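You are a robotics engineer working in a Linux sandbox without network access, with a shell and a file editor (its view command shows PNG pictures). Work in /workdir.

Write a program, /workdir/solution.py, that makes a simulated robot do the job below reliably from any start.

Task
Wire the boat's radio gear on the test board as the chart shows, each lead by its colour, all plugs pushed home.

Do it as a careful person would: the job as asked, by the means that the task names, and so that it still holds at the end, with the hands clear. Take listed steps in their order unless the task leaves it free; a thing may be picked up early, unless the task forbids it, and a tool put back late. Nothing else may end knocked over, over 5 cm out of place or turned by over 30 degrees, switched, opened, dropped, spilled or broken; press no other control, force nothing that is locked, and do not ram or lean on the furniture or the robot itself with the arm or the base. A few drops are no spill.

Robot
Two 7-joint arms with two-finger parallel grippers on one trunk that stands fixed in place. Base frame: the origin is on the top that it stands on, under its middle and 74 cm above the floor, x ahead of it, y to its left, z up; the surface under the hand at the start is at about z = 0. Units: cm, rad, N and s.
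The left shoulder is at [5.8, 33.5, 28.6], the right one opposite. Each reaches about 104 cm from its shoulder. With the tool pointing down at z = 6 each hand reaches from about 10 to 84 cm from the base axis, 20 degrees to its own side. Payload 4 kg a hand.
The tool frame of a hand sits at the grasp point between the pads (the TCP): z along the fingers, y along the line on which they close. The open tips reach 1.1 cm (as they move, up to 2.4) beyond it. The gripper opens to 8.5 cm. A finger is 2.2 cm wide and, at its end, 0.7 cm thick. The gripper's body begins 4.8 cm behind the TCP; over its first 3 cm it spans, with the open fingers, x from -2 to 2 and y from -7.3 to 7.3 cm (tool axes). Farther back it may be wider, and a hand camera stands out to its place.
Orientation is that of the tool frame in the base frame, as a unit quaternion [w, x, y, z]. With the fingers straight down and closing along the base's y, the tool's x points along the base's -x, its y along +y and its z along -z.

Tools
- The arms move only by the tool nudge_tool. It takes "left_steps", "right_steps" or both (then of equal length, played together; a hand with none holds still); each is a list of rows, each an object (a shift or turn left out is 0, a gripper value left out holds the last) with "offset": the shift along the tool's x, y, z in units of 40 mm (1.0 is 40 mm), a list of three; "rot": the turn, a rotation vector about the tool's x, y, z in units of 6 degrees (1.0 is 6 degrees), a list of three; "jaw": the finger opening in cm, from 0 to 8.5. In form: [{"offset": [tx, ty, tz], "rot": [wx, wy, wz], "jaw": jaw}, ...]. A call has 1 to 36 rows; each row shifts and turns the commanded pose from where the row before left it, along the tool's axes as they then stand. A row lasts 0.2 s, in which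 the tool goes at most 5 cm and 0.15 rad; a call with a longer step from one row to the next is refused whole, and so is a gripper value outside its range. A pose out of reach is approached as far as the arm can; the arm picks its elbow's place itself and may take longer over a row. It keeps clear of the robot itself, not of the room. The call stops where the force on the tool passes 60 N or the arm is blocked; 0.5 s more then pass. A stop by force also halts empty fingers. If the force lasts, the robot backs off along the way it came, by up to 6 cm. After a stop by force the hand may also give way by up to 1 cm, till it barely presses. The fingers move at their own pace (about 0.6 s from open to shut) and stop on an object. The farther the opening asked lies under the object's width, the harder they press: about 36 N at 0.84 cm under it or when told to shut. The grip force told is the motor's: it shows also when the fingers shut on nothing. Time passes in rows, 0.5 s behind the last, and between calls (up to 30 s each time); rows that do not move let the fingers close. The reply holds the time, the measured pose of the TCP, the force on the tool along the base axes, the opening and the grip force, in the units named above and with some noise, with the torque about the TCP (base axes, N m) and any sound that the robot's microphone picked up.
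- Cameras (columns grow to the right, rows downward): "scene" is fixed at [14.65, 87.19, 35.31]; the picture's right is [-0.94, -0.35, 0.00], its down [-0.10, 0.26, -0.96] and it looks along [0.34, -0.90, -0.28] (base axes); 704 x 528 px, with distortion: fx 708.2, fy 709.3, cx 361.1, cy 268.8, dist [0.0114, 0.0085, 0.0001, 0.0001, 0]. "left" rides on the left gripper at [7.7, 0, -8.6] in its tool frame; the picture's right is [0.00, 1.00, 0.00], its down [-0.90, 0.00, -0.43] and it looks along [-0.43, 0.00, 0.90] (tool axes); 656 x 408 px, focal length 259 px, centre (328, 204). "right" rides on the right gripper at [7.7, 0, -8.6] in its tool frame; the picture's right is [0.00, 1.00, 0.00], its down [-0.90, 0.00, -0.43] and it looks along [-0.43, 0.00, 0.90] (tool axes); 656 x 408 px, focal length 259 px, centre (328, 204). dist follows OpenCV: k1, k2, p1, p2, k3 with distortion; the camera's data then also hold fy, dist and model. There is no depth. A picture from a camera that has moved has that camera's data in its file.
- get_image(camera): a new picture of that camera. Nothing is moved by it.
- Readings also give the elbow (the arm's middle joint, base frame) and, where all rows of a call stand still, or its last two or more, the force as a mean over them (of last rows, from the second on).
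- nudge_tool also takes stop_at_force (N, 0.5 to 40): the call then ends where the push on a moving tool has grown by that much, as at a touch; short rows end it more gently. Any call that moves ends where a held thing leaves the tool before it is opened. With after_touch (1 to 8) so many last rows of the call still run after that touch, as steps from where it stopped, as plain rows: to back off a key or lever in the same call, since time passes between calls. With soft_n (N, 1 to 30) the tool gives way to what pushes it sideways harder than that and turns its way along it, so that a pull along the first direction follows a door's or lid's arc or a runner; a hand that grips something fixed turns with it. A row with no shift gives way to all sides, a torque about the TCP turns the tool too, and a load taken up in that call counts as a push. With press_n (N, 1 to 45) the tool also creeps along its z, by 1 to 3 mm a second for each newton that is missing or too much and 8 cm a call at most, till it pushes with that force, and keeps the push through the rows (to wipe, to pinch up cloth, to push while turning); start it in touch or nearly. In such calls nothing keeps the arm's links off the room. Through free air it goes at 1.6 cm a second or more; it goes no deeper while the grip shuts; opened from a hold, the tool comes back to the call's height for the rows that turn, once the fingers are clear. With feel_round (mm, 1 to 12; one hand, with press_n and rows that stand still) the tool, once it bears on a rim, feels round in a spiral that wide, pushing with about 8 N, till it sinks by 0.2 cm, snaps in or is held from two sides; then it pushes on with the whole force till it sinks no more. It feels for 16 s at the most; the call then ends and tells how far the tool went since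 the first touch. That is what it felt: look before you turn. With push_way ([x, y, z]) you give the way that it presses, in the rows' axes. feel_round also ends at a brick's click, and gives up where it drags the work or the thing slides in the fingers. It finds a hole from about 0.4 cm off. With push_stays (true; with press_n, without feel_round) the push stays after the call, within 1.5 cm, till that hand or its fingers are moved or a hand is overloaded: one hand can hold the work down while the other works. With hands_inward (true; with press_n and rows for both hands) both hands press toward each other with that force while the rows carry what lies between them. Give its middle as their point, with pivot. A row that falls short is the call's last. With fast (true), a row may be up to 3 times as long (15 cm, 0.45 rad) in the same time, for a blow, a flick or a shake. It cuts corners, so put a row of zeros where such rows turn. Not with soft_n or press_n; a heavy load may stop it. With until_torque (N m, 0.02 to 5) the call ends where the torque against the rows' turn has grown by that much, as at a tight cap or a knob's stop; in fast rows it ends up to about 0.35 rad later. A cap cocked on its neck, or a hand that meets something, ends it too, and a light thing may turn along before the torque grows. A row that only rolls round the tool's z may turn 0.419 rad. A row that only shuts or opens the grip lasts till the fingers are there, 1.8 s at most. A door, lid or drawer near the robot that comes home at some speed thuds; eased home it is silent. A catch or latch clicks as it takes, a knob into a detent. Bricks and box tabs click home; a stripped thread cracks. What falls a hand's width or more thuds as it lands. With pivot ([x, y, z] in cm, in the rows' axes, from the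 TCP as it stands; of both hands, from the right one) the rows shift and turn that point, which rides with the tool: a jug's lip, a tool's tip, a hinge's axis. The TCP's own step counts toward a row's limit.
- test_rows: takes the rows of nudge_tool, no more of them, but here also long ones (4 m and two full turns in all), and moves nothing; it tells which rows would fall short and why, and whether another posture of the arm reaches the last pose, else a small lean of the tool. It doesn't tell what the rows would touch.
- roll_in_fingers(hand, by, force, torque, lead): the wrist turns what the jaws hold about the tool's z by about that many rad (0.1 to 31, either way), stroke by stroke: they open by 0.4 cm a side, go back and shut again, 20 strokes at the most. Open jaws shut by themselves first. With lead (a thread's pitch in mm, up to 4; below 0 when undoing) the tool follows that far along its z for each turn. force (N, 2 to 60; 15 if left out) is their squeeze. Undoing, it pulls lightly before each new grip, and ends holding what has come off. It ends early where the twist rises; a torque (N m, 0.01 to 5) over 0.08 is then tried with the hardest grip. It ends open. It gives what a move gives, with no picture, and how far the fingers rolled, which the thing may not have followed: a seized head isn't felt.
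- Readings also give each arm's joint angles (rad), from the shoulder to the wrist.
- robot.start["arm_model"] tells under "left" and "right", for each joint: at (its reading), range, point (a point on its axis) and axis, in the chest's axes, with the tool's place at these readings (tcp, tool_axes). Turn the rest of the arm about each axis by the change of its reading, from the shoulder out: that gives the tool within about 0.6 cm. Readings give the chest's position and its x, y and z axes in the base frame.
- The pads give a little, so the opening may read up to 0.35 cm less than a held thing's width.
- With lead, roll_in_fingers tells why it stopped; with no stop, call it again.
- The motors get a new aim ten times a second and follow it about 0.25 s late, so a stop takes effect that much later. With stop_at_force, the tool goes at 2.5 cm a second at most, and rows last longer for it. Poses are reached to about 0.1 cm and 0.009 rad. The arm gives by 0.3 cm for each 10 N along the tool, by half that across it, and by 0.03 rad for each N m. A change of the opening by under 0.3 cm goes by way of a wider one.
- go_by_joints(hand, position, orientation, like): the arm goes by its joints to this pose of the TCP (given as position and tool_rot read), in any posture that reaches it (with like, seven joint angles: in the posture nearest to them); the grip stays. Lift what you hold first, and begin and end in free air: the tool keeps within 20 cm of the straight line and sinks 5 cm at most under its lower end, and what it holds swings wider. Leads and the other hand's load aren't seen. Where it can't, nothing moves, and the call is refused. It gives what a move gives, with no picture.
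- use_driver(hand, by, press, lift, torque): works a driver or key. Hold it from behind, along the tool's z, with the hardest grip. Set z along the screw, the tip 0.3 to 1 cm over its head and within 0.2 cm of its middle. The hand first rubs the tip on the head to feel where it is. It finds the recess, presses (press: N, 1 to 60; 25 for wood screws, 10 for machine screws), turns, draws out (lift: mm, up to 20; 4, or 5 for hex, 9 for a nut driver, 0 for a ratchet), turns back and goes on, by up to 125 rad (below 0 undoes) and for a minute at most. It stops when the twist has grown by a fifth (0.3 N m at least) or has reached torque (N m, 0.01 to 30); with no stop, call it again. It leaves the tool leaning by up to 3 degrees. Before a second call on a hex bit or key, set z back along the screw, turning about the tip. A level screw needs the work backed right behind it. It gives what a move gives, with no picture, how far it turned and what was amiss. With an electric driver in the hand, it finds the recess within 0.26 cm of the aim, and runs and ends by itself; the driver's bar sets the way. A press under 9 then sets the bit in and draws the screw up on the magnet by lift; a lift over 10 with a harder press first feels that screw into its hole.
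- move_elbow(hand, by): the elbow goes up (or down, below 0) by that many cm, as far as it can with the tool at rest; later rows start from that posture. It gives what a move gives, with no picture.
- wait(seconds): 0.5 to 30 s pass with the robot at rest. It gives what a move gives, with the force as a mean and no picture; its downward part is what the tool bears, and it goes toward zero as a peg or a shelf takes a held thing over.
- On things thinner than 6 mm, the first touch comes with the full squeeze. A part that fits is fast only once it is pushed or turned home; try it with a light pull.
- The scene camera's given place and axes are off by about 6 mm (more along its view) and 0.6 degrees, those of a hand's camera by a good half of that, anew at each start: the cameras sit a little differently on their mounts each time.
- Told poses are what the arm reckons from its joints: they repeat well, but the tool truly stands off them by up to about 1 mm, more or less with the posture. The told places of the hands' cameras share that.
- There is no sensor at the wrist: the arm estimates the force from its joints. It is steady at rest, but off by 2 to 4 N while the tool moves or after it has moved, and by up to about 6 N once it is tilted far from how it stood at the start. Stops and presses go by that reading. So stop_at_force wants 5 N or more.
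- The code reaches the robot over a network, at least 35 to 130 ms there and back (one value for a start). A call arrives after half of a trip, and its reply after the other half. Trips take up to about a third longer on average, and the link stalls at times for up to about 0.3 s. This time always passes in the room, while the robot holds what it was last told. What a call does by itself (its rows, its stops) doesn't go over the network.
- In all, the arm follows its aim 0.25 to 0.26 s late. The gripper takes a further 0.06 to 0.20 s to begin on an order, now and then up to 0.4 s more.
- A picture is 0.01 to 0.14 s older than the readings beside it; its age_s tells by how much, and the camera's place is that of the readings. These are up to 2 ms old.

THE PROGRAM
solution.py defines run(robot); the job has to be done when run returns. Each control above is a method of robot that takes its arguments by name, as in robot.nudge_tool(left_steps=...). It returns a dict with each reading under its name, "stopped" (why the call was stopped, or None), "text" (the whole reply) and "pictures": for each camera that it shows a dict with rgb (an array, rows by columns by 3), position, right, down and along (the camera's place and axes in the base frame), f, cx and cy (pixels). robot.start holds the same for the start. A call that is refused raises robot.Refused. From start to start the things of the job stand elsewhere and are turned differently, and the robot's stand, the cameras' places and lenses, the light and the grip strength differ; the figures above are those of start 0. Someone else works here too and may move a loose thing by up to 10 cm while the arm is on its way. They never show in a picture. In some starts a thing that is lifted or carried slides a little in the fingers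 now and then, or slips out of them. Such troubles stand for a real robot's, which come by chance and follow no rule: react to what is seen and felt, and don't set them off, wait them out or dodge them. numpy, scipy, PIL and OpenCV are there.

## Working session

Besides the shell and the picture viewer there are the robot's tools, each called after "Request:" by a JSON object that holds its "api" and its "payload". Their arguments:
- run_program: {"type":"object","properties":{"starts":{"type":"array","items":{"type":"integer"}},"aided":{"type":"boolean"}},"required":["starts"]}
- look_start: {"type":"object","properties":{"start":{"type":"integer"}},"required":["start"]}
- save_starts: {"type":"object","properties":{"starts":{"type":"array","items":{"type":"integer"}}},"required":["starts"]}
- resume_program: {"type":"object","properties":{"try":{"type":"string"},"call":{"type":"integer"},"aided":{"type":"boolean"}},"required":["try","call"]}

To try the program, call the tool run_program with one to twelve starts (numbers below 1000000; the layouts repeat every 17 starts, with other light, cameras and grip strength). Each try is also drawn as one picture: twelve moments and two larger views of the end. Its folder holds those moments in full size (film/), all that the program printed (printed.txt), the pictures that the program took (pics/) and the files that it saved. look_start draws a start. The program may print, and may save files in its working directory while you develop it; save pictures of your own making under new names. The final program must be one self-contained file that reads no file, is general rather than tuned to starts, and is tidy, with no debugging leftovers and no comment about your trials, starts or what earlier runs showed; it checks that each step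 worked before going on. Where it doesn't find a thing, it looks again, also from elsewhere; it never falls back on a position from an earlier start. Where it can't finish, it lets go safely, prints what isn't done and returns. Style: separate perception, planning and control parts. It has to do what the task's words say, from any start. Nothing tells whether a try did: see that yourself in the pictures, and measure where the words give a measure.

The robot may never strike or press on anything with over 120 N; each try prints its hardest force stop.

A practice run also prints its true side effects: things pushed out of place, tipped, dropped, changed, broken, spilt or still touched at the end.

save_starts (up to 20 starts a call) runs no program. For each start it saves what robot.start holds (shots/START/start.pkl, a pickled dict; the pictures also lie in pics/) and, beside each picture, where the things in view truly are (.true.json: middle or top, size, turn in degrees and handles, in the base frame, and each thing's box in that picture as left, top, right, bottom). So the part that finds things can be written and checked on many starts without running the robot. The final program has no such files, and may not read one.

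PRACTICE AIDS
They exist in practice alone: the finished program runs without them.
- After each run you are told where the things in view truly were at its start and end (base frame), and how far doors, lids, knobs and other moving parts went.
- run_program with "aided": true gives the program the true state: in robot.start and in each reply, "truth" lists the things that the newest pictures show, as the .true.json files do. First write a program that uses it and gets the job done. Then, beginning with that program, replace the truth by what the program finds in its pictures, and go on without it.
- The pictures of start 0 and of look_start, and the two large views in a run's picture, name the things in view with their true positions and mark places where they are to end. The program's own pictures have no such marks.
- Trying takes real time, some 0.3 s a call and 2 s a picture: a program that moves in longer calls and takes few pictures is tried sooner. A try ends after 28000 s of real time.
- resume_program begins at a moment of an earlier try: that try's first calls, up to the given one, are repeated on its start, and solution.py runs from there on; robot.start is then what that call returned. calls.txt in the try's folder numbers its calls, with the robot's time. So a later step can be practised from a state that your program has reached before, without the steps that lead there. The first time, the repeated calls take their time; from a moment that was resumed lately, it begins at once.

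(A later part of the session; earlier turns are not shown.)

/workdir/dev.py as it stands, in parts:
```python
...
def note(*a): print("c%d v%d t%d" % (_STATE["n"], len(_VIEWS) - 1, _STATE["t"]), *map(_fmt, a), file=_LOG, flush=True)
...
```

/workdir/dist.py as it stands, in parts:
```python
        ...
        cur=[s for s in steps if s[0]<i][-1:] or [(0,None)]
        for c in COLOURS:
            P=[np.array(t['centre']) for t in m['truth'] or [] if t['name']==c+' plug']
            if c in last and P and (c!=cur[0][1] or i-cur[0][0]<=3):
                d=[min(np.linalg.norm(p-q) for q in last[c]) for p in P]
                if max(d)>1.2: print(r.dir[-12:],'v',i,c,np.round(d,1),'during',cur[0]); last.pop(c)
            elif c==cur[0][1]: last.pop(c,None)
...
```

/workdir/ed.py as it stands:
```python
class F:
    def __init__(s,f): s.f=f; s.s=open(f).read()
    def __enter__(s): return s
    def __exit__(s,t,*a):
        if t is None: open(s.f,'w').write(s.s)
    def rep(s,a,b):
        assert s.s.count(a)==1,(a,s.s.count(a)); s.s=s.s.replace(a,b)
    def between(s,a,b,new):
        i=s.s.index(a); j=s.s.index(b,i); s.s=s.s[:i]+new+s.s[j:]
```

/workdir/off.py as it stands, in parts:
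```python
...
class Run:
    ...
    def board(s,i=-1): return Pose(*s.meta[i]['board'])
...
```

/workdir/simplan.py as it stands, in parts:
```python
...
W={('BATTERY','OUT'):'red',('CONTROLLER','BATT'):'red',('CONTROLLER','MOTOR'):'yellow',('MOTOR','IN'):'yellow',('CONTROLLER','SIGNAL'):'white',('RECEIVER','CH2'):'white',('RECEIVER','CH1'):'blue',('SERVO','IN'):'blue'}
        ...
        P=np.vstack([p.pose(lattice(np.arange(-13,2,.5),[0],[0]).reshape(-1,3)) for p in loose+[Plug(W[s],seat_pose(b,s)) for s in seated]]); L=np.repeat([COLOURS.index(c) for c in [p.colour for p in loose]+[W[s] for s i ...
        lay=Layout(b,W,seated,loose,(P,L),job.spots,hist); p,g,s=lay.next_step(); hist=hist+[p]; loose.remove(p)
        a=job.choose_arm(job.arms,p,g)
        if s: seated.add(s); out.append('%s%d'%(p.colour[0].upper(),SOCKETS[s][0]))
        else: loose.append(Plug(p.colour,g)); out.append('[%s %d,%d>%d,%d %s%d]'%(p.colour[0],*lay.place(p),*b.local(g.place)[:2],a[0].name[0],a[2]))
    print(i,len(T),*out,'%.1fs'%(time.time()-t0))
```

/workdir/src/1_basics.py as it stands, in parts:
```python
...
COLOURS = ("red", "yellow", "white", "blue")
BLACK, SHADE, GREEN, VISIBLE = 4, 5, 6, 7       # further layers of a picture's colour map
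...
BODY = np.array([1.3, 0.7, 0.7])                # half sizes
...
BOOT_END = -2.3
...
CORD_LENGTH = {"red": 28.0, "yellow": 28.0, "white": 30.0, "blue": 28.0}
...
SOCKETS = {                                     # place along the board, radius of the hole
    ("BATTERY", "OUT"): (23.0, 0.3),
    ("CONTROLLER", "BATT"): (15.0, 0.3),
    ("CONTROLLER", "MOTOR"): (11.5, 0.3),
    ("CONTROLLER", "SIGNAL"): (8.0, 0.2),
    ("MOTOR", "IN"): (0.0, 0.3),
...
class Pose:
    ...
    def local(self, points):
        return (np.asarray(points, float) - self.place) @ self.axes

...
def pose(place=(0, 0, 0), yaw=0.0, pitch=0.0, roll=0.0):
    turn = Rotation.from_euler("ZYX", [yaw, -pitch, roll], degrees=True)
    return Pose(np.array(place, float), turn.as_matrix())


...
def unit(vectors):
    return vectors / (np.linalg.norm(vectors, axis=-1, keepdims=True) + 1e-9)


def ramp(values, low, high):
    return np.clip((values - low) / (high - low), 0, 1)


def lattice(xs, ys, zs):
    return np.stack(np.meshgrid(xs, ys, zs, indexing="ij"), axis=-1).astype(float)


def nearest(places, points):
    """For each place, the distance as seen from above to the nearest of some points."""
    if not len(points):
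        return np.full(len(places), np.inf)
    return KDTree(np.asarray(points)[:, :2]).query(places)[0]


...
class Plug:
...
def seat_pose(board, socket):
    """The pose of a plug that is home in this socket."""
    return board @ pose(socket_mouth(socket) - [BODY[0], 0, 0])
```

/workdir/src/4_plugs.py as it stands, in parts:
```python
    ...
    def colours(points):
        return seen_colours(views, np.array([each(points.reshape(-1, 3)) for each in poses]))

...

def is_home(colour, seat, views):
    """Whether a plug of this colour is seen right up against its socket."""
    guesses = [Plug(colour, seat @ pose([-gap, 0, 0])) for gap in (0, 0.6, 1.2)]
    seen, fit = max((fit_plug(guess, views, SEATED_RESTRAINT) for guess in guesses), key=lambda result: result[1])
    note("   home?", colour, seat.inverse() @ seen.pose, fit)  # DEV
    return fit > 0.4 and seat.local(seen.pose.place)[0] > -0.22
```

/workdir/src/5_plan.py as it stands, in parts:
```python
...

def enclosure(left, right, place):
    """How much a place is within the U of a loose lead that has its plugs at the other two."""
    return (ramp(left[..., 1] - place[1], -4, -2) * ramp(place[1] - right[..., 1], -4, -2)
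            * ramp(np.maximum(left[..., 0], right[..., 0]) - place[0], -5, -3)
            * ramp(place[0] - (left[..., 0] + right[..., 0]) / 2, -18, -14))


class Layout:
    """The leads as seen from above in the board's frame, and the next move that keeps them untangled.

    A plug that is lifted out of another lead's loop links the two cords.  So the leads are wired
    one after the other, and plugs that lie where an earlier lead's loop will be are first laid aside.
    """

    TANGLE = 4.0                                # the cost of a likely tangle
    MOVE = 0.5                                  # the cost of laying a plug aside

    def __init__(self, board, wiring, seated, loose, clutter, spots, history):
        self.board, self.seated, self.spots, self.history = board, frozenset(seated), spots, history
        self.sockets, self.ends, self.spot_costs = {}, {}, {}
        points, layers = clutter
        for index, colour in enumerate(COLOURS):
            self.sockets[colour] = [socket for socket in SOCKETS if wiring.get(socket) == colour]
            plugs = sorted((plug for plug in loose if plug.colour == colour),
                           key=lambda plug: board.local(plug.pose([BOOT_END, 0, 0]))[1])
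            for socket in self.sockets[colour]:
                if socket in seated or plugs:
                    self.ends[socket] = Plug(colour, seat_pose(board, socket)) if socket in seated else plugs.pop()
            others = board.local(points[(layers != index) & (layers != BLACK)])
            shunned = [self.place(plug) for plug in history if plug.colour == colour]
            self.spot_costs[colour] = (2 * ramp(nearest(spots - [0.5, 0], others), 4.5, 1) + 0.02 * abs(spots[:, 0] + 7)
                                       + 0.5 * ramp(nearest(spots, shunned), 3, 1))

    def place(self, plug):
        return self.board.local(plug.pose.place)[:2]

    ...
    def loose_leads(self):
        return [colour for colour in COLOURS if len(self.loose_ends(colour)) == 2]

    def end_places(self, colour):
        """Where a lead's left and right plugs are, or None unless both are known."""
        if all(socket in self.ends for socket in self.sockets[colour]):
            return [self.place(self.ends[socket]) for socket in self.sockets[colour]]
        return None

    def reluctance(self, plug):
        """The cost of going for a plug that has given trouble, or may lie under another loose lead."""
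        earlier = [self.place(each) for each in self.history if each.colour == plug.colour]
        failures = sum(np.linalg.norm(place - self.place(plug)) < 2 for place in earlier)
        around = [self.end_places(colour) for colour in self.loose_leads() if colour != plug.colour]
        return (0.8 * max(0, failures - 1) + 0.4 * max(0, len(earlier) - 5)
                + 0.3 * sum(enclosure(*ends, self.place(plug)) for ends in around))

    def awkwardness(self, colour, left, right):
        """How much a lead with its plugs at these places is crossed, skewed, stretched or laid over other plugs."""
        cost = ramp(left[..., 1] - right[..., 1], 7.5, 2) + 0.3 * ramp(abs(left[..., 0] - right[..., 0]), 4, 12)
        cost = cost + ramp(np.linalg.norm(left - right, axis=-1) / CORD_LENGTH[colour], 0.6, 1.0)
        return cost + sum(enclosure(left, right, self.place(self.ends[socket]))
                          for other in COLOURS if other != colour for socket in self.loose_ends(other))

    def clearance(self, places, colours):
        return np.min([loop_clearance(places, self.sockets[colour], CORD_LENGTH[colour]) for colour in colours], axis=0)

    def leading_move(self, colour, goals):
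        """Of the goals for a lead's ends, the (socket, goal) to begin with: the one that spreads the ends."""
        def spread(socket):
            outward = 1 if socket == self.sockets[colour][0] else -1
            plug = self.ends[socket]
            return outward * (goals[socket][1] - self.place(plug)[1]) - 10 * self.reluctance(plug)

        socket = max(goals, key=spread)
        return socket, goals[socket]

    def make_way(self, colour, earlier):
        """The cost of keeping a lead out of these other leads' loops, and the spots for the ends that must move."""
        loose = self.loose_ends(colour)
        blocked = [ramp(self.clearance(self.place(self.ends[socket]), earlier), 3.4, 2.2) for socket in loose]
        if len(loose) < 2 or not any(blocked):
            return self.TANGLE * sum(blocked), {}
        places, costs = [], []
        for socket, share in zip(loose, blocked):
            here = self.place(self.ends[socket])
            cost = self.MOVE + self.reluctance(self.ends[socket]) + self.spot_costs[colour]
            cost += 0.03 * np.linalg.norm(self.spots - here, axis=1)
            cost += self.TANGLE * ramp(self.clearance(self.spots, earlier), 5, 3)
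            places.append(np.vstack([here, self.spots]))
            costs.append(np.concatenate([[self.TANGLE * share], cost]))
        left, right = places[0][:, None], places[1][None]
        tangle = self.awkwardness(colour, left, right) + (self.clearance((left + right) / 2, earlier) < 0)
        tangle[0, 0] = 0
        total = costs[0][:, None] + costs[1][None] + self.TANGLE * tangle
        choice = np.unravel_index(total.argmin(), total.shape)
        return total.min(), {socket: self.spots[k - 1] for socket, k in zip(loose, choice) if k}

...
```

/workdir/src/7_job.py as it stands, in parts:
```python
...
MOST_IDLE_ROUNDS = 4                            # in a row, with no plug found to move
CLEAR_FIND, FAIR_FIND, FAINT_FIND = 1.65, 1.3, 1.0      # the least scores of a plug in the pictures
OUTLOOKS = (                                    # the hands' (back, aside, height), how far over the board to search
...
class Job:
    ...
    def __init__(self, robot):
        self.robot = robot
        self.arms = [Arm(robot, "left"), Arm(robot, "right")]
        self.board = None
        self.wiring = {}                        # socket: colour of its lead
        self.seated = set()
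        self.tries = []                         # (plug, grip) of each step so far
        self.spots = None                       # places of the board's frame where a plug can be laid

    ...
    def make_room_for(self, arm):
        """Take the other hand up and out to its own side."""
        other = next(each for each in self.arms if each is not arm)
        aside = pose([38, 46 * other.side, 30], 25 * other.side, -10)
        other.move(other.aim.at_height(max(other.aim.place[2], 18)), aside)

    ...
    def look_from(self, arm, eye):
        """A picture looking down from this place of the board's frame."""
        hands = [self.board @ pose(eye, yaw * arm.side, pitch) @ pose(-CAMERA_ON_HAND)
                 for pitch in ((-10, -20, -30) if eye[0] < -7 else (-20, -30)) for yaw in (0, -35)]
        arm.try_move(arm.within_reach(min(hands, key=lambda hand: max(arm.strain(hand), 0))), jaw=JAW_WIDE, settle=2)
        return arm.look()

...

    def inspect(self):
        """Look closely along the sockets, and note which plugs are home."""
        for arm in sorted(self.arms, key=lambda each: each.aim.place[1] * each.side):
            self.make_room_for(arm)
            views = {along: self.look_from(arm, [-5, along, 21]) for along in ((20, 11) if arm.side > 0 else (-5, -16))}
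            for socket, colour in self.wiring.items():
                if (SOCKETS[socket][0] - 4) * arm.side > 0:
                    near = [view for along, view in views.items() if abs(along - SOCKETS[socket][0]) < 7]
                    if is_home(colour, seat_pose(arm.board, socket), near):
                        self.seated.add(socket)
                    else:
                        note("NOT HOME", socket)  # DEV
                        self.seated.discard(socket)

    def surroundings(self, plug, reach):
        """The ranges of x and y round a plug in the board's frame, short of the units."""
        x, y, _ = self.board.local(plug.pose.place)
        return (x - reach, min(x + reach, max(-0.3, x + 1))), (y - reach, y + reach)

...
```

View /workdir/v/a.png

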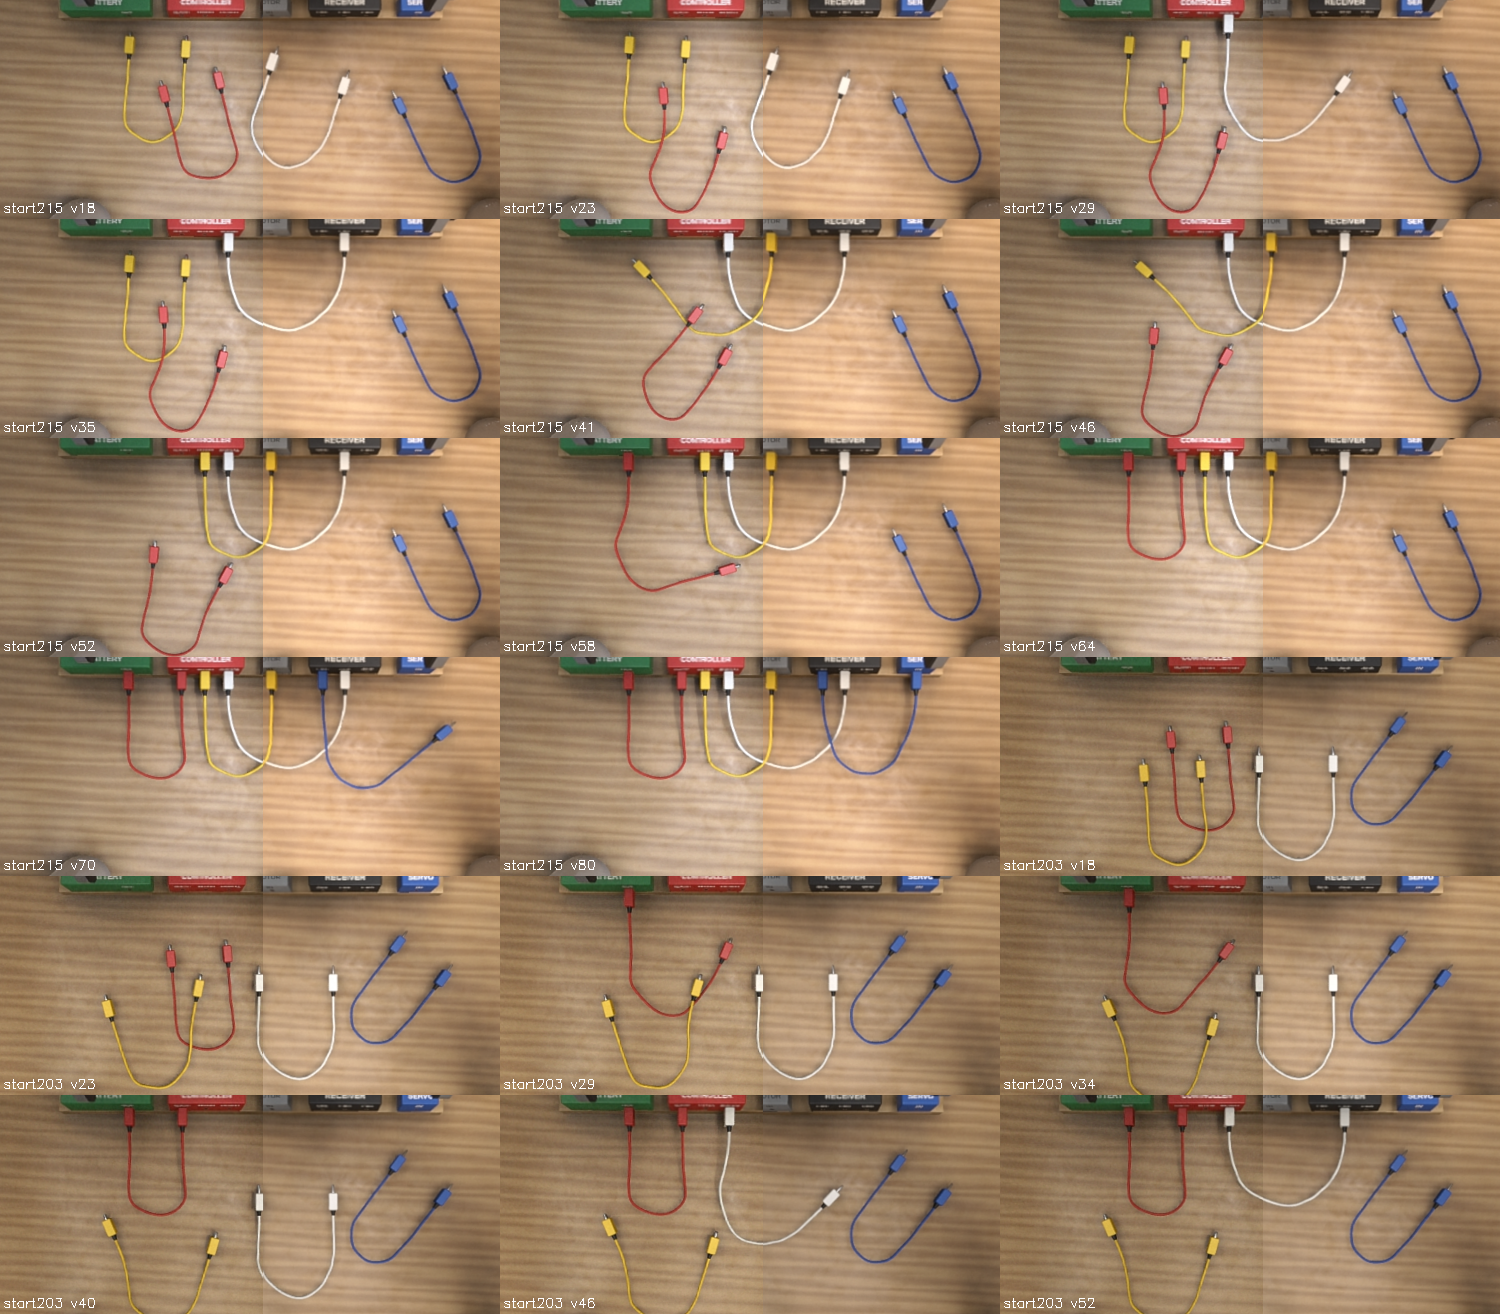

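```bash
cd /workdir && cp -r src src_015 && python3 simplan.py > /tmp/plan_old.txt; cat > /tmp/e.py <<'EOF'
import sys; sys.path.insert(0,'/workdir')
from ed import F
with F('src/5_plan.py') as f:
    f.rep('''def enclosure(left, right, place):''','''def dragged(places, socket, length):
    """Where plugs at these places are pulled to when their lead's other plug is taken to this socket."""
    bend = np.array([-0.4 * length, SOCKETS[socket][0]])
    distances = np.linalg.norm(places - bend, axis=-1, keepdims=True)
    return bend + unit(places - bend) * np.minimum(distances, 0.8 * length)


def enclosure(left, right, place):''')
    f.rep('''    one after the other, and plugs that lie where an earlier lead's loop will be are first laid aside.
''','''    one after the other, and plugs that lie where an earlier lead's loop will be, or would be dragged
    into it by their own cord, are first laid aside.
''')
    f.rep('''    def leading_move(self, colour, goals):''','''    def end_clearance(self, socket, places, colours):
        """The least clearance of a lead's end at these places, before and after its other end is wired."""
        colour = self.ends[socket].colour
        other = next(each for each in self.sockets[colour] if each != socket)
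        later = places if other in self.seated else dragged(places, other, CORD_LENGTH[colour])
        return np.minimum(self.clearance(places, colours), self.clearance(later, colours))

    def leading_move(self, colour, goals):''')
    f.rep('''        blocked = [ramp(self.clearance(self.place(self.ends[socket]), earlier), 3.4, 2.2) for socket in loose]
''','''        blocked = [ramp(self.end_clearance(socket, self.place(self.ends[socket]), earlier), 3.4, 2.2)
                   for socket in loose]
''')
    f.rep('ramp(self.clearance(self.spots, earlier), 5, 3)','ramp(self.end_clearance(socket, self.spots, earlier), 5, 3)')
with F('simplan.py') as f:
    f.rep("""        if s: seated.add(s); out.append('%s%d'%(p.colour[0].upper(),SOCKETS[s][0]))
""","""        if s:
            seated.add(s); out.append('%s%d'%(p.colour[0].upper(),SOCKETS[s][0]))
            loose=[q if q.colour!=p.colour else Plug(q.colour,b@pose([*dragged(lay.place(q),s,CORD_LENGTH[q.colour]),.7],np.clip(2.7*(lay.place(q)[1]-SOCKETS[s][0]),-70,70))) for q in loose]
            wired=[c for c in COLOURS if c!=p.colour and all(k in seated for k in W if W[k]==c)]
            if wired and lay.clearance(lay.place(p),wired)<1.5: out[-1]+='!!'
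""")
EOF
python3 /tmp/e.py; cat /tmp/plan_old.txt; python3 simplan.py
```

```text
0 8 [y -8,31>-7,35 l0] [y -10,23>-7,28 l0] R23 R15 W8 W-11 Y0 Y11 B-7 B-21 1.9s
1 8 [y -7,30>-6,35 l0] [y -6,21>-5,28 l0] R23 R15 W8 W-11 Y0 Y11 B-7 B-21 1.9s
2 8 W-11 W8 B-7 B-21 Y0 Y11 R15 R23 0.6s
3 8 W8 W-11 B-7 B-21 Y0 Y11 R15 R23 0.6s
4 8 [y -3,29>-6,36 l0] [y -4,20>-7,28 l0] R23 R15 W8 W-11 Y0 Y11 B-7 B-21 1.8s
5 8 [y -8,30>-6,36 l-6] [y -7,21>-6,28 l0] R23 R15 W8 W-11 Y0 Y11 B-7 B-21 1.4s
6 8 [y -18,21>-19,24 r0] R23 R15 W8 W-11 Y0 Y11 B-7 B-21 1.2s
7 8 [y -14,22>-18,25 r0] [y -15,13>-15,9 r0] R23 R15 W8 W-11 Y0 Y11 B-7 B-21 1.8s
8 8 [y -6,32>-6,36 l0] [y -4,23>-6,28 l0] R23 R15 W8 W-11 Y0 Y11 B-7 B-21 1.8s
9 8 [y -7,34>-6,36 r0] [y -6,25>-6,28 r0] R23 R15 W8 W-11 Y0 Y11 B-7 B-21 1.7s
10 8 [y -5,32>-6,36 l0] [y -7,23>-6,28 l0] R23 R15 [w -9,3>-8,5 l0] [w -6,-8>-6,-1 l0] B-21 B-7 W-11 W8 Y0 Y11 2.9s
11 8 [r -9,9>-20,9 r0] W8 W-11 Y0 Y11 R23 R15 B-7 B-21 1.1s
12 8 [y -5,30>-6,36 l0] [y -5,21>-7,28 r0] R23 R15 W8 W-11 Y0 Y11 B-7 B-21 2.1s
13 8 [y -5,30>-6,36 l0] [y -8,22>-7,28 r0] R23 R15 B-21 B-7 W-11 W8 Y0 Y11 2.6s
14 8 [y -9,31>-7,36 l0] [y -5,23>-6,28 l0] R23 R15 W8 W-11 Y0 Y11 B-7 B-21 1.9s
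15 8 [y -6,30>-6,36 l0] [y -6,21>-9,28 l0] R23 R15 W-11 W8 Y0 Y11 B-7 B-21 1.6s
16 8 [y -15,21>-18,26 r0] R23 R15 W8 W-11 Y0 Y11 B-7 B-21 1.6s
0 8 [r -6,17>-15,19 r0] [r -5,8>-18,11 r0] W8 W-11 Y0 Y11 R23 R15 B-7 B-21 2.0s
1 8 [r -5,14>-12,25 r0] [r -8,5>-15,14 r0] W8 W-11 Y0 Y11 R15 R23 B-7 B-21 1.9s
2 8 W-11 W8 B-7 B-21 Y0 Y11 R15 R23 0.7s
3 8 W8 W-11 B-7 B-21 Y0 Y11 R15 R23 0.7s
4 8 [r -6,15>-9,25 l0] [r -9,6>-9,16 r0] W8 W-11 Y0 Y11 R15 R23 B-7 B-21 1.6s
5 8 [r -7,8>-20,9 r0] W8 W-11 Y0 Y11 R23 R15 B-7 B-21 0.8s
6 8 [y -18,21>-22,20 r0] R23 R15 W8 W-11 Y0 Y11 B-7 B-21 1.2s
7 8 [r -7,13>-6,34 l0] [r -7,4>-6,26 l0] W8 W-11 Y0 Y11 R15 R23 B-7 B-21 1.6s
8 8 [r -9,16>-9,27 l0] [r -8,7>-12,16 r0] W8 W-11 Y0 Y11 R15 R23 B-7 B-21 1.4s
9 8 [r -6,9>-19,9 l0] W8 W-11 Y0 Y11 R23 R15 B-7 B-21 0.9s
10 8 [r -7,18>-14,20 r0] [r -9,9>-16,13 r0] [w -9,3>-8,5 l0] [w -6,-8>-6,-1 l0] B-21 B-7 W-11 W8 Y0 Y11 R23 R15 3.1s
11 8 [r -9,9>-20,9 r0] W8 W-11 Y0 Y11 R23 R15 B-7 B-21 0.9s
12 8 [r -10,14>-13,25 r0] [r -10,5>-13,16 r0] W8 W-11 Y0 Y11 R15 R23 B-7 B-21 1.6s
13 8 B-21 B-7 [r -7,15>-18,20 r0] [r -6,6>-17,13 r0] W-11 W8 Y0 Y11 R23 R15 1.6s
14 8 [r -5,15>-13,24 r0] [r -10,7>-18,11 r0] W8 W-11 Y0 Y11 R23 R15 B-7 B-21 1.5s
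15 8 [r -4,15>-12,25 r0] [r -4,6>-12,16 r0] W-11 W8 Y0 Y11 R15 R23 B-7 B-21 1.3s
16 8 [r -10,16>-6,33 l0] [r -9,7>-6,25 l0] W8 W-11 Y0 Y11 R15 R23 B-7 B-21 1.4s
```

```bash
cd /workdir && cat > /tmp/e.py <<'EOF'
import sys; sys.path.insert(0,'/workdir')
from ed import F
with F('src/5_plan.py') as f:
    f.between('def enclosure(left, right, place):','class Layout:','''def enclosure(left, right, places):
    """How much places are within the U of a loose lead that has its plugs at the other two."""
    x, y = places[..., 0], places[..., 1]
    return (ramp(left[..., 1] - y, -4, -2) * ramp(y - right[..., 1], -4, -2)
            * ramp(np.maximum(left[..., 0], right[..., 0]) - x, -5, -3)
            * ramp(x - (left[..., 0] + right[..., 0]) / 2, -18, -14))


''')
    f.between("        self.sockets, self.ends, self.spot_costs = {}, {}, {}\n","    def place(self, plug):",'''        self.sockets, self.ends = {}, {}
        for colour in COLOURS:
            self.sockets[colour] = [socket for socket in SOCKETS if wiring.get(socket) == colour]
            plugs = sorted((plug for plug in loose if plug.colour == colour),
                           key=lambda plug: board.local(plug.pose([BOOT_END, 0, 0]))[1])
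            for socket in self.sockets[colour]:
                if socket in seated or plugs:
                    self.ends[socket] = Plug(colour, seat_pose(board, socket)) if socket in seated else plugs.pop()
        self.spot_costs = {colour: self.rate_spots(colour, *clutter) for colour in COLOURS}

    def rate_spots(self, colour, points, layers):
        """The cost of laying a lead's plug on each spot: by other leads, far back or where it has been before."""
        others = self.board.local(points[(layers != COLOURS.index(colour)) & (layers != BLACK)])
        shunned = [self.place(plug) for plug in self.history if plug.colour == colour]
        return (2 * ramp(nearest(self.spots - [0.5, 0], others), 4.5, 1) + 2 * self.enclosed(colour, self.spots)
                + 0.02 * abs(self.spots[:, 0] + 7) + 0.5 * ramp(nearest(self.spots, shunned), 3, 1))

''')
    f.between("    def reluctance(self, plug):","    def awkwardness(",'''    def enclosed(self, colour, places):
        """How much places are within the loose leads of other colours."""
        return sum(enclosure(*self.end_places(other), places) for other in self.loose_leads() if other != colour)

    def reluctance(self, plug):
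        """The cost of going for a plug that has given trouble, or may lie under another loose lead."""
        here = self.place(plug)
        earlier = [self.place(each) for each in self.history if each.colour == plug.colour]
        failures = sum(np.linalg.norm(place - here) < 2 for place in earlier)
        return 0.8 * max(0, failures - 1) + 0.4 * max(0, len(earlier) - 5) + 0.3 * self.enclosed(plug.colour, here)

''')
with F('simplan.py') as f:
    f.rep("        lay=Layout(","""        for c in COLOURS:
            e=[q.pose([-12,0,0]) for q in loose if q.colour==c]; d=[q.pose.axes[:,0] for q in loose if q.colour==c]
            if len(e)==2:
                t=np.linspace(0,np.pi,20)[:,None]; P=np.vstack([P,(e[0]+e[1])/2+(e[0]-e[1])/2*np.cos(t)-unit(d[0]+d[1])*3.5*np.sin(t)]); L=np.concatenate([L,[COLOURS.index(c)]*20])
        lay=Layout(""")
EOF
python3 /tmp/e.py; python3 simplan.py
```

```text
0 8 [r -6,17>-16,16 r0] [r -5,8>-19,8 r0] W8 W-11 Y0 Y11 R23 R15 B-7 B-21 2.0s
1 8 [r -5,14>-18,14 r0] [r -8,5>-21,5 r0] W8 W-11 Y0 Y11 R23 R15 B-7 B-21 1.9s
2 8 W-11 W8 B-7 B-21 Y0 Y11 R15 R23 0.7s
3 8 W8 W-11 B-7 B-21 Y0 Y11 R15 R23 0.7s
4 8 [r -6,15>-17,16 r0] [r -9,6>-20,9 r0] W8 W-11 Y0 Y11 R23 R15 B-7 B-21 1.8s
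5 8 [r -7,8>-20,9 r0] W8 W-11 Y0 Y11 R23 R15 B-7 B-21 1.0s
6 8 [y -18,21>-22,22 r0] R23 R15 W8 W-11 Y0 Y11 B-7 B-21 1.3s
7 8 [r -7,13>-6,34 l0] [r -7,4>-6,26 l0] W8 W-11 Y0 Y11 R15 R23 B-7 B-21 1.8s
8 8 [r -9,16>-17,16 r0] [r -8,7>-20,9 r0] W8 W-11 Y0 Y11 R23 R15 B-7 B-21 1.8s
9 8 [r -11,16>-15,19 r0] [r -6,9>-18,12 r0] W8 W-11 Y0 Y11 R23 R15 B-7 B-21 1.7s
10 8 [r -7,18>-15,19 r0] [r -9,9>-18,11 r0] [w -9,3>-8,5 l0] [w -6,-8>-6,-1 l0] B-21 B-7 W-11 W8 Y0 Y11 R23 R15 3.8s
11 8 [r -9,9>-20,9 r0] W8 W-11 Y0 Y11 R23 R15 B-7 B-21 1.1s
12 8 [r -10,14>-15,16 r0] [r -10,5>-20,8 r0] W8 W-11 Y0 Y11 R23 R15 B-7 B-21 2.0s
13 8 B-21 B-7 [r -7,15>-6,43 l0] [r -6,6>-4,35 l0] W-11 W8 Y0 Y11 R15 R23 2.1s
14 8 [r -10,7>-21,6 r0] W8 W-11 Y0 Y11 R23 R15 B-7 B-21 1.2s
15 8 [r -4,15>-6,43 l0] [r -4,6>-6,36 l0] W-11 W8 Y0 Y11 R15 R23 B-7 B-21 1.6s
16 8 [r -10,16>-6,33 l0] [r -9,7>-6,25 l0] W8 W-11 Y0 Y11 R15 R23 B-7 B-21 1.8s
```

```bash
cd /workdir && cat > /tmp/e.py <<'EOF'
import sys; sys.path.insert(0,'/workdir')
from ed import F
with F('src/5_plan.py') as f:
    f.rep("            cost += 0.03 * np.linalg.norm(self.spots - here, axis=1)\n","            cost += np.interp(np.linalg.norm(self.spots - here, axis=1), (0, 16, 80), (0, 0.5, 10))\n")
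with F('src/4_plugs.py') as f:
    f.rep("    return fit > 0.4 and seat.local(seen.pose.place)[0] > -0.22\n",
"""    front_corners = seat.local(seen.pose(lattice([BODY[0]], (-BODY[1], BODY[1]), [0])))
    return fit > 0.4 and BODY[0] - front_corners[..., 0].min() < widest_gap
""")
    f.rep('def is_home(colour, seat, views):','def is_home(colour, seat, views, widest_gap):')
with F('src/7_job.py') as f:
    f.between('    def inspect(self):','    def surroundings','''    def inspect(self):
        """Look closely along the sockets, and note which plugs are home."""
        for arm in sorted(self.arms, key=lambda each: each.aim.place[1] * each.side):
            self.make_room_for(arm)
            views = {y: self.look_from(arm, [-5, y, 21]) for y in ((20, 11) if arm.side > 0 else (-5, -16))}
            for socket, colour in self.wiring.items():
                near = [view for y, view in views.items() if abs(y - SOCKETS[socket][0]) < 7]
                if not near:
                    continue
                widest_gap = HOME_GAPS[min(self.snapped.count(socket), len(HOME_GAPS) - 1)]
                if is_home(colour, seat_pose(arm.board, socket), near, widest_gap):
                    self.seated.add(socket)
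                else:
                    note("NOT HOME", socket)  # DEV
                    self.seated.discard(socket)

''')
    f.rep("CLEAR_FIND, FAIR_FIND, FAINT_FIND =","HOME_GAPS = (0.14, 0.14, 0.2, 0.26)             # seen gap that passes, by how often the plug was snapped in\nCLEAR_FIND, FAIR_FIND, FAINT_FIND =")
    f.rep("        self.seated = set()\n","        self.seated = set()                     # sockets that have their plug home\n        self.snapped = []                       # the socket of each snap so far\n")
    f.rep("                self.seated.add(socket)\n            elif socket:","                self.seated.add(socket)\n                self.snapped.append(socket)\n            elif socket:")
EOF
python3 /tmp/e.py; python3 simplan.py; python3 build.py; python3 -c "
print([(s,s%17) for s in range(300,334)])"
```

```text
0 8 [r -6,17>-15,16 r0] [r -5,8>-19,8 r0] W8 W-11 Y0 Y11 R23 R15 B-7 B-21 2.0s
1 8 [r -5,14>-16,14 r0] [r -8,5>-21,5 r0] W8 W-11 Y0 Y11 R23 R15 B-7 B-21 2.0s
2 8 W-11 W8 B-7 B-21 Y0 Y11 R15 R23 0.8s
3 8 W8 W-11 B-7 B-21 Y0 Y11 R15 R23 0.7s
4 8 [r -6,15>-15,16 r0] [r -9,6>-20,9 r0] W8 W-11 Y0 Y11 R23 R15 B-7 B-21 1.8s
5 8 [r -7,8>-20,9 r0] W8 W-11 Y0 Y11 R23 R15 B-7 B-21 1.0s
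6 8 [y -18,21>-22,22 r0] R23 R15 W8 W-11 Y0 Y11 B-7 B-21 1.3s
7 8 [y -14,22>-22,23 r0] [r -7,13>-5,25 l0] [r -7,4>-4,18 l0] W8 W-11 Y0 Y11 R15 R23 B-7 B-21 2.3s
8 8 [r -9,16>-15,16 r0] [r -8,7>-20,9 r0] W8 W-11 Y0 Y11 R23 R15 B-7 B-21 1.8s
9 8 [r -11,16>-15,19 r0] [r -6,9>-18,12 r0] W8 W-11 Y0 Y11 R23 R15 B-7 B-21 1.7s
10 8 [r -7,18>-13,19 r0] [r -9,9>-18,11 r0] [w -9,3>-8,5 l0] [w -6,-8>-6,-1 l0] B-21 B-7 W-11 W8 Y0 Y11 R23 R15 3.8s
11 8 [r -9,9>-20,9 r0] W8 W-11 Y0 Y11 R23 R15 B-7 B-21 1.1s
12 8 [r -10,14>-15,16 r0] [r -10,5>-20,8 r0] W8 W-11 Y0 Y11 R23 R15 B-7 B-21 2.0s
13 8 B-21 B-7 [r -7,15>-23,20 r0] [r -6,6>-19,13 r0] W-11 W8 Y0 Y11 R23 R15 2.1s
14 8 [r -10,7>-21,6 r0] W8 W-11 Y0 Y11 R23 R15 B-7 B-21 1.2s
15 8 [y -6,21>-23,16 r0] [y -6,30>-23,24 l0] R23 R15 W-11 W8 Y0 Y11 B-7 B-21 1.7s
16 8 [y -15,21>-23,21 r0] R23 R15 W8 W-11 Y0 Y11 B-7 B-21 1.7s
1500 lines
[(300, 11), (301, 12), (302, 13), (303, 14), (304, 15), (305, 16), (306, 0), (307, 1), (308, 2), (309, 3), (310, 4), (311, 5), (312, 6), (313, 7), (314, 8), (315, 9), (316, 10), (317, 11), (318, 12), (319, 13), (320, 14), (321, 15), (322, 16), (323, 0), (324, 1), (325, 2), (326, 3), (327, 4), (328, 5), (329, 6), (330, 7), (331, 8), (332, 9), (333, 10)]
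```

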